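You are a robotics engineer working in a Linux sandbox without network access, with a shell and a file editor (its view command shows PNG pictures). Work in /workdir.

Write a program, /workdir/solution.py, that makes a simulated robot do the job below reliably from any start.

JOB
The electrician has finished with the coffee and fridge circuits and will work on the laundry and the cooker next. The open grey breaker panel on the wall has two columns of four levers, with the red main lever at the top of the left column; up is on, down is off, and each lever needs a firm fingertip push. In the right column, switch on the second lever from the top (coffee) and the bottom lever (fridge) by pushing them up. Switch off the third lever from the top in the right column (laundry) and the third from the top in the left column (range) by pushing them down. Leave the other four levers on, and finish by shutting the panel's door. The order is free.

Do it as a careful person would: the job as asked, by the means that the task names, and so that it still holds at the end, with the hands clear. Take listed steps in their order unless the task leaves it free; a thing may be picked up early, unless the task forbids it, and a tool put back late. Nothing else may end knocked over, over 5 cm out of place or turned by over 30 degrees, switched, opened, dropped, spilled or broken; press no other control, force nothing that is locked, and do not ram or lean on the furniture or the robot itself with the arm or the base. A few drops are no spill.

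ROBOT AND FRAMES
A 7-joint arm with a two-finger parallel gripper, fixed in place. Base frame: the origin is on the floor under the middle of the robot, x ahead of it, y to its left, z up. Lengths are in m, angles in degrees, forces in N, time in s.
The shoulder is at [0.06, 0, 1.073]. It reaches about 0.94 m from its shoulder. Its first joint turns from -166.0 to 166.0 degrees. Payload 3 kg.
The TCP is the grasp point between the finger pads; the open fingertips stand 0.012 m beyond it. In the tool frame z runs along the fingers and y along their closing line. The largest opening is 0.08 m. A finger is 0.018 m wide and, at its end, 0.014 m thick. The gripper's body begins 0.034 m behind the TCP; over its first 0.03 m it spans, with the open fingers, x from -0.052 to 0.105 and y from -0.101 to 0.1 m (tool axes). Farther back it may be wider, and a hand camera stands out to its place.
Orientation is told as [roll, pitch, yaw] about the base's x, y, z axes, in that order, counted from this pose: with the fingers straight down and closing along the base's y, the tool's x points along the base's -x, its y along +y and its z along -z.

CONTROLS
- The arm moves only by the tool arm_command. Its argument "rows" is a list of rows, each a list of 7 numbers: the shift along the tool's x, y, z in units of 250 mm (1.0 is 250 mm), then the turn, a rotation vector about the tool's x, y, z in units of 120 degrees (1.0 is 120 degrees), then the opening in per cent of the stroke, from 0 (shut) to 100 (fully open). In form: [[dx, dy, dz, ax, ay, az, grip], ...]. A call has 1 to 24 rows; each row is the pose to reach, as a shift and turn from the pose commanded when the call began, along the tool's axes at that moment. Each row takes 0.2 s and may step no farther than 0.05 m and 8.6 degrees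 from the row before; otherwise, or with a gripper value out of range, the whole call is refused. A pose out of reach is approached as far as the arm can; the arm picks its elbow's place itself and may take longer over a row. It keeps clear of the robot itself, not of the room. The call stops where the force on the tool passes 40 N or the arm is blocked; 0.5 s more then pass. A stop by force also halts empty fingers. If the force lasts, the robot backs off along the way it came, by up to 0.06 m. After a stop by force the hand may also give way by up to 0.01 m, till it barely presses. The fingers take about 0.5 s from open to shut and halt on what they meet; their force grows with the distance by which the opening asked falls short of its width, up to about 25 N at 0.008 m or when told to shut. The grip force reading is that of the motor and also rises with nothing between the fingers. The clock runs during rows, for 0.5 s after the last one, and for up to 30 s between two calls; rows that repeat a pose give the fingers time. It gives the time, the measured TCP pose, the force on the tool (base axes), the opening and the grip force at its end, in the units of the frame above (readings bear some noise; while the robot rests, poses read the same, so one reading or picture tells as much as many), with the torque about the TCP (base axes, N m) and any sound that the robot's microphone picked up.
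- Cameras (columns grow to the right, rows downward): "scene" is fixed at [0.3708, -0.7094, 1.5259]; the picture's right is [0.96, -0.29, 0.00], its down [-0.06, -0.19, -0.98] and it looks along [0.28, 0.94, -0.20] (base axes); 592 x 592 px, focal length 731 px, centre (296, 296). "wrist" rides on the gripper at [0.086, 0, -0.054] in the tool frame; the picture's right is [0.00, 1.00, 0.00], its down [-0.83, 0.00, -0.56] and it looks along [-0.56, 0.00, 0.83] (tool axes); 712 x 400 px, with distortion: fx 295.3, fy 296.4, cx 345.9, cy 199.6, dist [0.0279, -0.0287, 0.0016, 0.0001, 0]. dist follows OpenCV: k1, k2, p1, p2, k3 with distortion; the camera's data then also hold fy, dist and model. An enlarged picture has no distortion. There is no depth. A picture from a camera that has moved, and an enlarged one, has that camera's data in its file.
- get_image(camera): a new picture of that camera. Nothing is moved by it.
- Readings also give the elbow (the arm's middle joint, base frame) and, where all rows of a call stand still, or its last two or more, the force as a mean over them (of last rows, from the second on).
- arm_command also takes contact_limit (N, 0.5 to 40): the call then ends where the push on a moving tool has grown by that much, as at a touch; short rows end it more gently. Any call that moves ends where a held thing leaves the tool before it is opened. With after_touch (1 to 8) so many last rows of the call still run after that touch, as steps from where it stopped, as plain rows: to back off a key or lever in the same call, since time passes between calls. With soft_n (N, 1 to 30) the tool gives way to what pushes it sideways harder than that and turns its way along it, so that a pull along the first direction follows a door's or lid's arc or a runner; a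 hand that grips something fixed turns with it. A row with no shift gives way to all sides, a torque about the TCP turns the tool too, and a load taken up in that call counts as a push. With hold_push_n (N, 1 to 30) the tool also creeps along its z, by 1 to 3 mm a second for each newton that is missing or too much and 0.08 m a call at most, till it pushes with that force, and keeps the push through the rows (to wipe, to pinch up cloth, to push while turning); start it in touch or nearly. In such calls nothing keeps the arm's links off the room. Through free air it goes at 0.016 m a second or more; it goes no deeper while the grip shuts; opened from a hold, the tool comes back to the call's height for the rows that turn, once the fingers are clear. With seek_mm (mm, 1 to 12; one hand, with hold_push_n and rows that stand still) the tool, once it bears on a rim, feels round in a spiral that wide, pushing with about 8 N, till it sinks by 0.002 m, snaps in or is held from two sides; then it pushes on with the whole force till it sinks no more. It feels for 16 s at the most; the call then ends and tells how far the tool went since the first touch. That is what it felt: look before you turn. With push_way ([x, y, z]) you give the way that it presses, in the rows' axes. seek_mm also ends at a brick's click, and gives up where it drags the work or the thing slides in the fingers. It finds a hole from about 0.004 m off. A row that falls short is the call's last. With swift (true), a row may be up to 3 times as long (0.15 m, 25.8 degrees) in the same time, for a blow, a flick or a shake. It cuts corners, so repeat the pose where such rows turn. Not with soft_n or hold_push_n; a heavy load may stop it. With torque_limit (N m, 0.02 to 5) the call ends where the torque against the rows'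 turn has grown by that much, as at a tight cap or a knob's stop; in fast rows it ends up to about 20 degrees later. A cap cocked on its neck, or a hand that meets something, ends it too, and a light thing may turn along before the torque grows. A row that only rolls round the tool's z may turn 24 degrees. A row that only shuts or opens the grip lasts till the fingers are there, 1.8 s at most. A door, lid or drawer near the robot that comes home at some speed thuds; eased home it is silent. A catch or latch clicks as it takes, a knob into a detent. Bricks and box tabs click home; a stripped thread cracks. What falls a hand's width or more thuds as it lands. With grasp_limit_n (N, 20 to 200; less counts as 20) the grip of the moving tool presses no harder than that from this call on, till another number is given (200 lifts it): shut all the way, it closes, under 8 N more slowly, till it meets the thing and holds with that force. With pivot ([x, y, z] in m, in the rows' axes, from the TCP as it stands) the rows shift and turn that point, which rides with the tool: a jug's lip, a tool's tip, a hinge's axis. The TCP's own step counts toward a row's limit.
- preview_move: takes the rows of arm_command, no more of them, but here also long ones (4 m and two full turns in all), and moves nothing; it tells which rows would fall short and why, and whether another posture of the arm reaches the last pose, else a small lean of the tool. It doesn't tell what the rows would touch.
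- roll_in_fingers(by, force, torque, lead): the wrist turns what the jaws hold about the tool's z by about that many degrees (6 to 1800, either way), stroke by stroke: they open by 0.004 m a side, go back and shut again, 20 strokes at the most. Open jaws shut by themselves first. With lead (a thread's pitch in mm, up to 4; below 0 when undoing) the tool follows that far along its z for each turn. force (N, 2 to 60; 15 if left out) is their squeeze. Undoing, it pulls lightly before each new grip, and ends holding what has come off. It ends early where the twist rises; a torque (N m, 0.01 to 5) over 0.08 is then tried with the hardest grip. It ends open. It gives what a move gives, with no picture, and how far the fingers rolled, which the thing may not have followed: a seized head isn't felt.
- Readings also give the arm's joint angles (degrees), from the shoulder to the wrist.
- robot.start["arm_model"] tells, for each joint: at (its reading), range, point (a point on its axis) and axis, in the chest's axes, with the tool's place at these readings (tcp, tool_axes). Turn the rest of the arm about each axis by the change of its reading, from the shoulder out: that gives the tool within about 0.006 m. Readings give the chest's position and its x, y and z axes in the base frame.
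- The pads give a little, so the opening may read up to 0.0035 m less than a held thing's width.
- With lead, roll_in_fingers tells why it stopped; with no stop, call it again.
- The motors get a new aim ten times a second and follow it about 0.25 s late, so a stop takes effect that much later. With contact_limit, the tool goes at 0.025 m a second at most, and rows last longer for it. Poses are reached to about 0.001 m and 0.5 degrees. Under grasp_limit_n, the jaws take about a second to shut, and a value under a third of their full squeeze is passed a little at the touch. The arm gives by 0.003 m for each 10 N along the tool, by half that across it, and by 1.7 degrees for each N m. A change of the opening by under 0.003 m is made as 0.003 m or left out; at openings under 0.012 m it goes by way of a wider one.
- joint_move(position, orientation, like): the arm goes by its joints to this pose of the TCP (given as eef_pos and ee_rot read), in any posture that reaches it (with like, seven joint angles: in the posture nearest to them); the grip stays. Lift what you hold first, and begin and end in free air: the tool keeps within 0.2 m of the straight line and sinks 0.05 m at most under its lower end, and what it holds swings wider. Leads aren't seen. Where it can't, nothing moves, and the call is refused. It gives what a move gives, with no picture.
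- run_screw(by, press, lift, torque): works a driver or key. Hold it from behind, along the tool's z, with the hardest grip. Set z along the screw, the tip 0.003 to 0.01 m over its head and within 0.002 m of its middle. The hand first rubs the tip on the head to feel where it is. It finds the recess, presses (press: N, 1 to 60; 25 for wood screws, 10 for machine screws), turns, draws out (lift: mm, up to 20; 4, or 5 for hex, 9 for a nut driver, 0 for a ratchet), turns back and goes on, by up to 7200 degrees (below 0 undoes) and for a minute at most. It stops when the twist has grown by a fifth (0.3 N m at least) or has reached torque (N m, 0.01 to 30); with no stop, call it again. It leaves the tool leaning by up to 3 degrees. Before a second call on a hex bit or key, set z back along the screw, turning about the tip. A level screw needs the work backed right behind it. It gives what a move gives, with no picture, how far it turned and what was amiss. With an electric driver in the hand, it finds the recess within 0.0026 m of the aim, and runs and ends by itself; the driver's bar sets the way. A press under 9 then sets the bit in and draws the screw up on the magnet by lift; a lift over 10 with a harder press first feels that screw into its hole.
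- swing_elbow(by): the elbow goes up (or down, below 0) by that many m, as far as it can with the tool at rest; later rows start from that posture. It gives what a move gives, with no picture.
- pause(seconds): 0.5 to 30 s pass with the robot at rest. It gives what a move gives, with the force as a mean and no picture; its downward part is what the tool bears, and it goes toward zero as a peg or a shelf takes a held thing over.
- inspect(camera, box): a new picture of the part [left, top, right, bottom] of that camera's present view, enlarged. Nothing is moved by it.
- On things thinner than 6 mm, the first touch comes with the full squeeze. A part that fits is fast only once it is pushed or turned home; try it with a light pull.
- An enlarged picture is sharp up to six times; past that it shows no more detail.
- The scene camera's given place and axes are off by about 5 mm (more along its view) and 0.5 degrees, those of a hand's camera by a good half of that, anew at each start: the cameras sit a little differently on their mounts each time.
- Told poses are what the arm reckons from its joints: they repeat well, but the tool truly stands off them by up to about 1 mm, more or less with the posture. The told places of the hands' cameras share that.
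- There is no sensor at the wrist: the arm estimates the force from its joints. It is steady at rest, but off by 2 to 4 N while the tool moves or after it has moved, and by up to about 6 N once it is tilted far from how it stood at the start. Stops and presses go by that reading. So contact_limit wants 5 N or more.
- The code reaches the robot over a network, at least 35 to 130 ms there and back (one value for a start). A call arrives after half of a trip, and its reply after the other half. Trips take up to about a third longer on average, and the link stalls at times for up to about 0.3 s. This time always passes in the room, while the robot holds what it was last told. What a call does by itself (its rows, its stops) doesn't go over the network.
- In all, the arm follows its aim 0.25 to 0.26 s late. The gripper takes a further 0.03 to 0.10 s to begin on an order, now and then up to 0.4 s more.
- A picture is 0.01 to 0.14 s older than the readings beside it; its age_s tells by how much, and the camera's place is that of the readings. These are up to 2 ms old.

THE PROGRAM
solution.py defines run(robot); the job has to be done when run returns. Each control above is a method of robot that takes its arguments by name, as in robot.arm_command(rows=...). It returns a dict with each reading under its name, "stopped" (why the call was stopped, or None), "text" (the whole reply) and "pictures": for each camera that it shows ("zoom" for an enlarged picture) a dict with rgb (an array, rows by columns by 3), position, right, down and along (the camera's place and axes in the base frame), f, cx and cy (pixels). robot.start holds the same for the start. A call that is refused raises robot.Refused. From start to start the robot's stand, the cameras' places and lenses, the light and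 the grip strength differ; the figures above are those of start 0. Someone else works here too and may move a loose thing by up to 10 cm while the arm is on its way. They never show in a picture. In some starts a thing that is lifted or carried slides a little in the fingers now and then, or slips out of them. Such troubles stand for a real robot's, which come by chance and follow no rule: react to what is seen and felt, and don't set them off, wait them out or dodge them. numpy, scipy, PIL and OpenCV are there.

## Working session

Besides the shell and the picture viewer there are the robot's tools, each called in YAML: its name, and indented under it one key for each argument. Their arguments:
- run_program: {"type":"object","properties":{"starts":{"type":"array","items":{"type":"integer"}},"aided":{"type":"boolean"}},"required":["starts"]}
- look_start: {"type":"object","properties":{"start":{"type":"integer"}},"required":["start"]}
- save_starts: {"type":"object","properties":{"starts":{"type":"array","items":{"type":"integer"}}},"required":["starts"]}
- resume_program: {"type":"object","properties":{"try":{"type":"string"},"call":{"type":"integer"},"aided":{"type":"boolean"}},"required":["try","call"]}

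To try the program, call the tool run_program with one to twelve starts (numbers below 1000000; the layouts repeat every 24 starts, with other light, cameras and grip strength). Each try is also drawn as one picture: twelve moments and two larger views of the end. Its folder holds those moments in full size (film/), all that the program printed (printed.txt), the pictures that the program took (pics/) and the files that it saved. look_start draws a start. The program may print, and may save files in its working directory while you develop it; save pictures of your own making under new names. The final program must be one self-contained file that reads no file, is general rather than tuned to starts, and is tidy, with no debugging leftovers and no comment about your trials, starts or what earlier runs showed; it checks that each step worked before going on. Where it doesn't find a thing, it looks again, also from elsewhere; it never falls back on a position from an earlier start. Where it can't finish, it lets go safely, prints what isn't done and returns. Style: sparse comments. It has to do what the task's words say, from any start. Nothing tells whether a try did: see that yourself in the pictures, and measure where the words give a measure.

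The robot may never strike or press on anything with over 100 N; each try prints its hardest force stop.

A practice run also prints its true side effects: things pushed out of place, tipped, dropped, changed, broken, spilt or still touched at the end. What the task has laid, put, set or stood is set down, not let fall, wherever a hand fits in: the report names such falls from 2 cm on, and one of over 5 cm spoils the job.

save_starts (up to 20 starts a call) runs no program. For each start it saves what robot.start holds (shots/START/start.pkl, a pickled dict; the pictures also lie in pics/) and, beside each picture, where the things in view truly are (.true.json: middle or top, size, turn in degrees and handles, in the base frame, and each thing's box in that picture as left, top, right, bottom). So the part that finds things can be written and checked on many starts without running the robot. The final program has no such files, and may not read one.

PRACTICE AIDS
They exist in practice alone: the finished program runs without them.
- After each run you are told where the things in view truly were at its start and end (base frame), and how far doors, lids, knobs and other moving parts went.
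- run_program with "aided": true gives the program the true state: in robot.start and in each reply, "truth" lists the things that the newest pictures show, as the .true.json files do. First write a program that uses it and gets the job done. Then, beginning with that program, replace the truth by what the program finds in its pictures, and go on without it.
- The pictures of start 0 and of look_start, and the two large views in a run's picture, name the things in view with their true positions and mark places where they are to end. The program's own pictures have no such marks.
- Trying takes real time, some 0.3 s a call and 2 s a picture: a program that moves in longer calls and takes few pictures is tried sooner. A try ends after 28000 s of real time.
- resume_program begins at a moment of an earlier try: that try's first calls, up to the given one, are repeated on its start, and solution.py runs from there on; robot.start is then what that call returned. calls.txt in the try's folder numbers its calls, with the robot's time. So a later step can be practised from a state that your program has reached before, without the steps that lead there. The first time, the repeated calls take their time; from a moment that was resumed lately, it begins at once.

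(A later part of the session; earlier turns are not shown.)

run_program:
  starts: [136,137,138,139,140,141,142,143,144,145,146,147]

```text
start 136: the program ran to its end; ended at 213 s after 130 calls; force stops 0; side effects: none; picture: runs/029_start136/film.png
truly, at the start (base frame, m): coffee breaker middle [0.765, -0.025, 1.378], turned to -25.0 degrees (shut -25.0, open 25.0); fridge breaker middle [0.765, -0.025, 1.178], turned to -25.0 degrees (shut -25.0, open 25.0); laundry breaker middle [0.765, -0.025, 1.292], turned to 25.0 degrees (shut -25.0, open 25.0); range breaker middle [0.766, 0.125, 1.292], turned to 25.0 degrees (shut -25.0, open 25.0); breaker panel door middle [0.594, 0.291, 1.35], turned to 120.0 degrees (shut 0.0, open 120.0)
truly, at the end (base frame, m): breaker panel door middle [0.74, 0.048, 1.35], turned to -0.0 degrees (shut 0.0, open 120.0)
truly, parts that move: coffee breaker turns from -25 (shut) to 25 (open) degrees: -25 at the start, -25 to 25 on the way, 25 at the end; fridge breaker turns from -25 (shut) to 25 (open) degrees: -25 at the start, -25 to 25 on the way, 25 at the end; laundry breaker turns from -25 (shut) to 25 (open) degrees: 25 at the start, -25 to 25 on the way, -25 at the end; range breaker turns from -25 (shut) to 25 (open) degrees: 25 at the start, -25 to 25 on the way, -25 at the end; breaker panel door turns from 0 (shut) to 120 (open) degrees: 120 at the start, -0 to 120 on the way, -0 at the end; lights breaker turns from -25 (shut) to 25 (open) degrees: 25 at the start, 25 to 25 on the way, 25 at the end; counter breaker turns from -25 (shut) to 25 (open) degrees: 25 at the start, 25 to 25 on the way, 25 at the end; main breaker turns from -25 (shut) to 25 (open) degrees: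 25 at the start, 25 to 25 on the way, 25 at the end
Done: coffee and fridge are on, laundry and range are off, the door is shut.

start 137: the program ran to its end; ended at 218 s after 128 calls; force stops 0; side effects: none; picture: runs/029_start137/film.png
truly, at the start (base frame, m): coffee breaker middle [0.765, 0.025, 1.378], turned to -25.0 degrees (shut -25.0, open 25.0); fridge breaker middle [0.765, 0.025, 1.178], turned to -25.0 degrees (shut -25.0, open 25.0); laundry breaker middle [0.765, 0.025, 1.292], turned to 25.0 degrees (shut -25.0, open 25.0); range breaker middle [0.765, 0.175, 1.292], turned to 25.0 degrees (shut -25.0, open 25.0); breaker panel door middle [0.594, 0.342, 1.35], turned to 120.0 degrees (shut 0.0, open 120.0)
truly, at the end (base frame, m): breaker panel door middle [0.74, 0.098, 1.35], turned to -0.0 degrees (shut 0.0, open 120.0)
truly, parts that move: coffee breaker turns from -25 (shut) to 25 (open) degrees: -25 at the start, -25 to 25 on the way, 25 at the end; fridge breaker turns from -25 (shut) to 25 (open) degrees: -25 at the start, -25 to 25 on the way, 25 at the end; laundry breaker turns from -25 (shut) to 25 (open) degrees: 25 at the start, -25 to 25 on the way, -25 at the end; range breaker turns from -25 (shut) to 25 (open) degrees: 25 at the start, -25 to 25 on the way, -25 at the end; breaker panel door turns from 0 (shut) to 120 (open) degrees: 120 at the start, -0 to 120 on the way, -0 at the end; lights breaker turns from -25 (shut) to 25 (open) degrees: 25 at the start, 25 to 25 on the way, 25 at the end; counter breaker turns from -25 (shut) to 25 (open) degrees: 25 at the start, 25 to 25 on the way, 25 at the end; main breaker turns from -25 (shut) to 25 (open) degrees: 25 at the start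, 25 to 25 on the way, 25 at the end
Done: coffee and fridge are on, laundry and range are off, the door is shut.

start 138: the program ran to its end; ended at 221 s after 129 calls; force stops 0; side effects: none; picture: runs/029_start138/film.png
truly, at the start (base frame, m): coffee breaker middle [0.765, -0.025, 1.378], turned to -25.0 degrees (shut -25.0, open 25.0); fridge breaker middle [0.765, -0.025, 1.178], turned to -25.0 degrees (shut -25.0, open 25.0); laundry breaker middle [0.765, -0.025, 1.292], turned to 25.0 degrees (shut -25.0, open 25.0); range breaker middle [0.766, 0.125, 1.292], turned to 25.0 degrees (shut -25.0, open 25.0); breaker panel door middle [0.594, 0.291, 1.35], turned to 120.0 degrees (shut 0.0, open 120.0); lights breaker middle [0.765, -0.025, 1.492], turned to 25.0 degrees (shut -25.0, open 25.0); main breaker middle [0.766, 0.125, 1.492], turned to 25.0 degrees (shut -25.0, open 25.0); counter breaker middle [0.766, 0.125, 1.392], turned to 25.0 degrees (shut -25.0, open 25.0)
truly, at the end (base frame, m): breaker panel door middle [0.74, 0.048, 1.35], turned to -0.0 degrees (shut 0.0, open 120.0)
truly, parts that move: coffee breaker turns from -25 (shut) to 25 (open) degrees: -25 at the start, -25 to 25 on the way, 25 at the end; fridge breaker turns from -25 (shut) to 25 (open) degrees: -25 at the start, -25 to 25 on the way, 25 at the end; laundry breaker turns from -25 (shut) to 25 (open) degrees: 25 at the start, -25 to 25 on the way, -25 at the end; range breaker turns from -25 (shut) to 25 (open) degrees: 25 at the start, -25 to 25 on the way, -25 at the end; breaker panel door turns from 0 (shut) to 120 (open) degrees: 120 at the start, -0 to 120 on the way, -0 at the end; lights breaker turns from -25 (shut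) to 25 (open) degrees: 25 at the start, 25 to 25 on the way, 25 at the end; main breaker turns from -25 (shut) to 25 (open) degrees: 25 at the start, 25 to 25 on the way, 25 at the end; counter breaker turns from -25 (shut) to 25 (open) degrees: 25 at the start, 25 to 25 on the way, 25 at the end
Done: coffee and fridge are on, laundry and range are off, the door is shut.

start 139: the program ran to its end; ended at 206 s after 129 calls; force stops 0; side effects: none; picture: runs/029_start139/film.png
truly, at the start (base frame, m): coffee breaker middle [0.765, 0.025, 1.378], turned to -25.0 degrees (shut -25.0, open 25.0); fridge breaker middle [0.765, 0.025, 1.178], turned to -25.0 degrees (shut -25.0, open 25.0); laundry breaker middle [0.765, 0.025, 1.292], turned to 25.0 degrees (shut -25.0, open 25.0); range breaker middle [0.765, 0.175, 1.292], turned to 25.0 degrees (shut -25.0, open 25.0); breaker panel door middle [0.594, 0.342, 1.35], turned to 120.0 degrees (shut 0.0, open 120.0); main breaker middle [0.765, 0.175, 1.492], turned to 25.0 degrees (shut -25.0, open 25.0); lights breaker middle [0.765, 0.025, 1.492], turned to 25.0 degrees (shut -25.0, open 25.0); counter breaker middle [0.765, 0.175, 1.392], turned to 25.0 degrees (shut -25.0, open 25.0)
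truly, at the end (base frame, m): breaker panel door middle [0.74, 0.098, 1.35], turned to -0.0 degrees (shut 0.0, open 120.0)
truly, parts that move: coffee breaker turns from -25 (shut) to 25 (open) degrees: -25 at the start, -25 to 25 on the way, 25 at the end; fridge breaker turns from -25 (shut) to 25 (open) degrees: -25 at the start, -25 to 25 on the way, 25 at the end; laundry breaker turns from -25 (shut) to 25 (open) degrees: 25 at the start, -25 to 25 on the way, -25 at the end; range breaker turns from -25 (shut) to 25 (open) degrees: 25 at the start, -25 to 25 on the way, -25 at the end; breaker panel door turns from 0 (shut) to 120 (open) degrees: 120 at the start, -0 to 120 on the way, -0 at the end; main breaker turns from -25 (shut) to 25 (open) degrees: 25 at the start, 25 to 25 on the way, 25 at the end; lights breaker turns from -25 (shut) to 25 (open) degrees: 25 at the start, 25 to 25 on the way, 25 at the end; counter breaker turns from -25 (shut) to 25 (open) degrees: 25 at the start, 25 to 25 on the way, 25 at the end
Done: coffee and fridge are on, laundry and range are off, the door is shut.

start 140: the program ran to its end; ended at 213 s after 126 calls; force stops 0; side effects: none; picture: runs/029_start140/film.png
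truly, at the start (base frame, m): coffee breaker middle [0.765, -0.025, 1.378], turned to -25.0 degrees (shut -25.0, open 25.0); fridge breaker middle [0.765, -0.025, 1.178], turned to -25.0 degrees (shut -25.0, open 25.0); laundry breaker middle [0.765, -0.025, 1.292], turned to 25.0 degrees (shut -25.0, open 25.0); range breaker middle [0.765, 0.125, 1.292], turned to 25.0 degrees (shut -25.0, open 25.0); breaker panel door middle [0.594, 0.292, 1.35], turned to 120.0 degrees (shut 0.0, open 120.0)
truly, at the end (base frame, m): breaker panel door middle [0.74, 0.048, 1.35], turned to -0.0 degrees (shut 0.0, open 120.0)
truly, parts that move: coffee breaker turns from -25 (shut) to 25 (open) degrees: -25 at the start, -25 to 25 on the way, 25 at the end; fridge breaker turns from -25 (shut) to 25 (open) degrees: -25 at the start, -25 to 25 on the way, 25 at the end; laundry breaker turns from -25 (shut) to 25 (open) degrees: 25 at the start, -25 to 25 on the way, -25 at the end; range breaker turns from -25 (shut) to 25 (open) degrees: 25 at the start, -25 to 25 on the way, -25 at the end; breaker panel door turns from 0 (shut) to 120 (open) degrees: 120 at the start, -0 to 120 on the way, -0 at the end; lights breaker turns from -25 (shut) to 25 (open) degrees: 25 at the start, 25 to 25 on the way, 25 at the end; counter breaker turns from -25 (shut) to 25 (open) degrees: 25 at the start, 25 to 25 on the way, 25 at the end; main breaker turns from -25 (shut) to 25 (open) degrees: 25 at the start, 25 to 25 on the way, 25 at the end
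Done: coffee and fridge are on, laundry and range are off, the door is shut.

start 141: the program ran to its end; ended at 207 s after 126 calls; force stops 0; side effects: none; picture: runs/029_start141/film.png
truly, at the start (base frame, m): coffee breaker middle [0.765, -0.025, 1.378], turned to -25.0 degrees (shut -25.0, open 25.0); fridge breaker middle [0.765, -0.025, 1.178], turned to -25.0 degrees (shut -25.0, open 25.0); laundry breaker middle [0.765, -0.025, 1.292], turned to 25.0 degrees (shut -25.0, open 25.0); range breaker middle [0.765, 0.125, 1.292], turned to 25.0 degrees (shut -25.0, open 25.0); breaker panel door middle [0.594, 0.292, 1.35], turned to 120.0 degrees (shut 0.0, open 120.0); lights breaker middle [0.765, -0.025, 1.492], turned to 25.0 degrees (shut -25.0, open 25.0)
truly, at the end (base frame, m): breaker panel door middle [0.74, 0.048, 1.35], turned to -0.0 degrees (shut 0.0, open 120.0)
truly, parts that move: coffee breaker turns from -25 (shut) to 25 (open) degrees: -25 at the start, -25 to 25 on the way, 25 at the end; fridge breaker turns from -25 (shut) to 25 (open) degrees: -25 at the start, -25 to 25 on the way, 25 at the end; laundry breaker turns from -25 (shut) to 25 (open) degrees: 25 at the start, -25 to 25 on the way, -25 at the end; range breaker turns from -25 (shut) to 25 (open) degrees: 25 at the start, -25 to 25 on the way, -25 at the end; breaker panel door turns from 0 (shut) to 120 (open) degrees: 120 at the start, -0 to 120 on the way, -0 at the end; lights breaker turns from -25 (shut) to 25 (open) degrees: 25 at the start, 25 to 25 on the way, 25 at the end; counter breaker turns from -25 (shut) to 25 (open) degrees: 25 at the start, 25 to 25 on the way, 25 at the end; main breaker turns from -25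 (shut) to 25 (open) degrees: 25 at the start, 25 to 25 on the way, 25 at the end
Done: coffee and fridge are on, laundry and range are off, the door is shut.

start 142: the program ran to its end; ended at 213 s after 128 calls; force stops 0; side effects: none; picture: runs/029_start142/film.png
truly, at the start (base frame, m): coffee breaker middle [0.765, -0.025, 1.378], turned to -25.0 degrees (shut -25.0, open 25.0); fridge breaker middle [0.765, -0.025, 1.178], turned to -25.0 degrees (shut -25.0, open 25.0); laundry breaker middle [0.765, -0.025, 1.292], turned to 25.0 degrees (shut -25.0, open 25.0); range breaker middle [0.766, 0.125, 1.292], turned to 25.0 degrees (shut -25.0, open 25.0); breaker panel door middle [0.594, 0.291, 1.35], turned to 120.0 degrees (shut 0.0, open 120.0)
truly, at the end (base frame, m): breaker panel door middle [0.74, 0.048, 1.35], turned to -0.0 degrees (shut 0.0, open 120.0)
truly, parts that move: coffee breaker turns from -25 (shut) to 25 (open) degrees: -25 at the start, -25 to 25 on the way, 25 at the end; fridge breaker turns from -25 (shut) to 25 (open) degrees: -25 at the start, -25 to 25 on the way, 25 at the end; laundry breaker turns from -25 (shut) to 25 (open) degrees: 25 at the start, -25 to 25 on the way, -25 at the end; range breaker turns from -25 (shut) to 25 (open) degrees: 25 at the start, -25 to 25 on the way, -25 at the end; breaker panel door turns from 0 (shut) to 120 (open) degrees: 120 at the start, -0 to 120 on the way, -0 at the end; lights breaker turns from -25 (shut) to 25 (open) degrees: 25 at the start, 25 to 25 on the way, 25 at the end; counter breaker turns from -25 (shut) to 25 (open) degrees: 25 at the start, 25 to 25 on the way, 25 at the end; main breaker turns from -25 (shut) to 25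 (open) degrees: 25 at the start, 25 to 25 on the way, 25 at the end
Done: coffee and fridge are on, laundry and range are off, the door is shut.

start 143: the program ran to its end; ended at 210 s after 127 calls; force stops 0; side effects: none; picture: runs/029_start143/film.png
truly, at the start (base frame, m): coffee breaker middle [0.765, -0.025, 1.378], turned to -25.0 degrees (shut -25.0, open 25.0); fridge breaker middle [0.765, -0.025, 1.178], turned to -25.0 degrees (shut -25.0, open 25.0); laundry breaker middle [0.765, -0.025, 1.292], turned to 25.0 degrees (shut -25.0, open 25.0); range breaker middle [0.765, 0.125, 1.292], turned to 25.0 degrees (shut -25.0, open 25.0); breaker panel door middle [0.594, 0.292, 1.35], turned to 120.0 degrees (shut 0.0, open 120.0)
truly, at the end (base frame, m): breaker panel door middle [0.74, 0.048, 1.35], turned to -0.0 degrees (shut 0.0, open 120.0)
truly, parts that move: coffee breaker turns from -25 (shut) to 25 (open) degrees: -25 at the start, -25 to 25 on the way, 25 at the end; fridge breaker turns from -25 (shut) to 25 (open) degrees: -25 at the start, -25 to 25 on the way, 25 at the end; laundry breaker turns from -25 (shut) to 25 (open) degrees: 25 at the start, -25 to 25 on the way, -25 at the end; range breaker turns from -25 (shut) to 25 (open) degrees: 25 at the start, -25 to 25 on the way, -25 at the end; breaker panel door turns from 0 (shut) to 120 (open) degrees: 120 at the start, -0 to 120 on the way, -0 at the end; lights breaker turns from -25 (shut) to 25 (open) degrees: 25 at the start, 25 to 25 on the way, 25 at the end; counter breaker turns from -25 (shut) to 25 (open) degrees: 25 at the start, 25 to 25 on the way, 25 at the end; main breaker turns from -25 (shut) to 25 (open) degrees: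 25 at the start, 25 to 25 on the way, 25 at the end
Done: coffee and fridge are on, laundry and range are off, the door is shut.

start 144: the program ran to its end; ended at 216 s after 128 calls; force stops 0; side effects: none; picture: runs/029_start144/film.png
truly, at the start (base frame, m): coffee breaker middle [0.765, -0.075, 1.378], turned to -25.0 degrees (shut -25.0, open 25.0); fridge breaker middle [0.765, -0.075, 1.178], turned to -25.0 degrees (shut -25.0, open 25.0); laundry breaker middle [0.765, -0.075, 1.292], turned to 25.0 degrees (shut -25.0, open 25.0); range breaker middle [0.766, 0.075, 1.292], turned to 25.0 degrees (shut -25.0, open 25.0); breaker panel door middle [0.594, 0.241, 1.35], turned to 120.0 degrees (shut 0.0, open 120.0)
truly, at the end (base frame, m): breaker panel door middle [0.74, -0.002, 1.35], turned to -0.0 degrees (shut 0.0, open 120.0)
truly, parts that move: coffee breaker turns from -25 (shut) to 25 (open) degrees: -25 at the start, -25 to 25 on the way, 25 at the end; fridge breaker turns from -25 (shut) to 25 (open) degrees: -25 at the start, -25 to 25 on the way, 25 at the end; laundry breaker turns from -25 (shut) to 25 (open) degrees: 25 at the start, -25 to 25 on the way, -25 at the end; range breaker turns from -25 (shut) to 25 (open) degrees: 25 at the start, -25 to 25 on the way, -25 at the end; breaker panel door turns from 0 (shut) to 120 (open) degrees: 120 at the start, -0 to 120 on the way, -0 at the end; counter breaker turns from -25 (shut) to 25 (open) degrees: 25 at the start, 25 to 25 on the way, 25 at the end; main breaker turns from -25 (shut) to 25 (open) degrees: 25 at the start, 25 to 25 on the way, 25 at the end; lights breaker turns from -25 (shut) to 25 (open) degrees: 25 at the start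, 25 to 25 on the way, 25 at the end
Done: coffee and fridge are on, laundry and range are off, the door is shut.

start 145: the program ran to its end; ended at 221 s after 129 calls; force stops 0; side effects: none; picture: runs/029_start145/film.png
truly, at the start (base frame, m): coffee breaker middle [0.765, 0.025, 1.378], turned to -25.0 degrees (shut -25.0, open 25.0); fridge breaker middle [0.765, 0.025, 1.178], turned to -25.0 degrees (shut -25.0, open 25.0); laundry breaker middle [0.765, 0.025, 1.292], turned to 25.0 degrees (shut -25.0, open 25.0); range breaker middle [0.765, 0.175, 1.292], turned to 25.0 degrees (shut -25.0, open 25.0); breaker panel door middle [0.594, 0.342, 1.35], turned to 120.0 degrees (shut 0.0, open 120.0)
truly, at the end (base frame, m): breaker panel door middle [0.74, 0.098, 1.35], turned to -0.0 degrees (shut 0.0, open 120.0)
truly, parts that move: coffee breaker turns from -25 (shut) to 25 (open) degrees: -25 at the start, -25 to 25 on the way, 25 at the end; fridge breaker turns from -25 (shut) to 25 (open) degrees: -25 at the start, -25 to 25 on the way, 25 at the end; laundry breaker turns from -25 (shut) to 25 (open) degrees: 25 at the start, -25 to 25 on the way, -25 at the end; range breaker turns from -25 (shut) to 25 (open) degrees: 25 at the start, -25 to 25 on the way, -25 at the end; breaker panel door turns from 0 (shut) to 120 (open) degrees: 120 at the start, -0 to 120 on the way, -0 at the end; lights breaker turns from -25 (shut) to 25 (open) degrees: 25 at the start, 25 to 25 on the way, 25 at the end; counter breaker turns from -25 (shut) to 25 (open) degrees: 25 at the start, 25 to 25 on the way, 25 at the end; main breaker turns from -25 (shut) to 25 (open) degrees: 25 at the start, 25 to 25 on the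 way, 25 at the end
Done: coffee and fridge are on, laundry and range are off, the door is shut.

start 146: the program ran to its end; ended at 211 s after 128 calls; force stops 0; side effects: none; picture: runs/029_start146/film.png
truly, at the start (base frame, m): coffee breaker middle [0.765, -0.025, 1.378], turned to -25.0 degrees (shut -25.0, open 25.0); fridge breaker middle [0.765, -0.025, 1.178], turned to -25.0 degrees (shut -25.0, open 25.0); laundry breaker middle [0.765, -0.025, 1.292], turned to 25.0 degrees (shut -25.0, open 25.0); range breaker middle [0.766, 0.125, 1.292], turned to 25.0 degrees (shut -25.0, open 25.0); breaker panel door middle [0.594, 0.291, 1.35], turned to 120.0 degrees (shut 0.0, open 120.0); lights breaker middle [0.765, -0.025, 1.492], turned to 25.0 degrees (shut -25.0, open 25.0); main breaker middle [0.766, 0.125, 1.492], turned to 25.0 degrees (shut -25.0, open 25.0); counter breaker middle [0.766, 0.125, 1.392], turned to 25.0 degrees (shut -25.0, open 25.0)
truly, at the end (base frame, m): breaker panel door middle [0.74, 0.048, 1.35], turned to -0.0 degrees (shut 0.0, open 120.0)
truly, parts that move: coffee breaker turns from -25 (shut) to 25 (open) degrees: -25 at the start, -25 to 25 on the way, 25 at the end; fridge breaker turns from -25 (shut) to 25 (open) degrees: -25 at the start, -25 to 25 on the way, 25 at the end; laundry breaker turns from -25 (shut) to 25 (open) degrees: 25 at the start, -25 to 25 on the way, -25 at the end; range breaker turns from -25 (shut) to 25 (open) degrees: 25 at the start, -25 to 25 on the way, -25 at the end; breaker panel door turns from 0 (shut) to 120 (open) degrees: 120 at the start, -0 to 120 on the way, -0 at the end; lights breaker turns from -25 (shut) to 25 (open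) degrees: 25 at the start, 25 to 25 on the way, 25 at the end; main breaker turns from -25 (shut) to 25 (open) degrees: 25 at the start, 25 to 25 on the way, 25 at the end; counter breaker turns from -25 (shut) to 25 (open) degrees: 25 at the start, 25 to 25 on the way, 25 at the end
Done: coffee and fridge are on, laundry and range are off, the door is shut.

start 147: the program ran to its end; ended at 220 s after 125 calls; force stops 0; side effects: none; picture: runs/029_start147/film.png
truly, at the start (base frame, m): coffee breaker middle [0.765, -0.075, 1.378], turned to -25.0 degrees (shut -25.0, open 25.0); fridge breaker middle [0.765, -0.075, 1.178], turned to -25.0 degrees (shut -25.0, open 25.0); laundry breaker middle [0.765, -0.075, 1.292], turned to 25.0 degrees (shut -25.0, open 25.0); range breaker middle [0.765, 0.075, 1.292], turned to 25.0 degrees (shut -25.0, open 25.0); breaker panel door middle [0.594, 0.242, 1.35], turned to 120.0 degrees (shut 0.0, open 120.0); main breaker middle [0.765, 0.075, 1.492], turned to 25.0 degrees (shut -25.0, open 25.0); counter breaker middle [0.765, 0.075, 1.392], turned to 25.0 degrees (shut -25.0, open 25.0); lights breaker middle [0.765, -0.075, 1.492], turned to 25.0 degrees (shut -25.0, open 25.0)
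truly, at the end (base frame, m): breaker panel door middle [0.74, -0.002, 1.35], turned to -0.0 degrees (shut 0.0, open 120.0)
truly, parts that move: coffee breaker turns from -25 (shut) to 25 (open) degrees: -25 at the start, -25 to 25 on the way, 25 at the end; fridge breaker turns from -25 (shut) to 25 (open) degrees: -25 at the start, -25 to 25 on the way, 25 at the end; laundry breaker turns from -25 (shut) to 25 (open) degrees: 25 at the start, -25 to 25 on the way, -25 at the end; range breaker turns from -25 (shut) to 25 (open) degrees: 25 at the start, -25 to 25 on the way, -25 at the end; breaker panel door turns from 0 (shut) to 120 (open) degrees: 120 at the start, -0 to 120 on the way, -0 at the end; main breaker turns from -25 (shut) to 25 (open) degrees: 25 at the start, 25 to 25 on the way, 25 at the end; counter breaker turns from -25 (shut) to 25 (open) degrees: 25 at the start, 25 to 25 on the way, 25 at the end; lights breaker turns from -25 (shut) to 25 (open) degrees: 25 at the start, 25 to 25 on the way, 25 at the end
Done: coffee and fridge are on, laundry and range are off, the door is shut.
```

```bash
cd /workdir && cmp solution.py dev/final.py && echo same && python3 -c "import ast;ast.parse(open('solution.py').read());print('parses')" && wc -l solution.py && grep -nE "open\(|truth|pickle|imwrite|imread|\.save\(" solution.py; echo done
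```

```text
same
parses
607 solution.py
done
```

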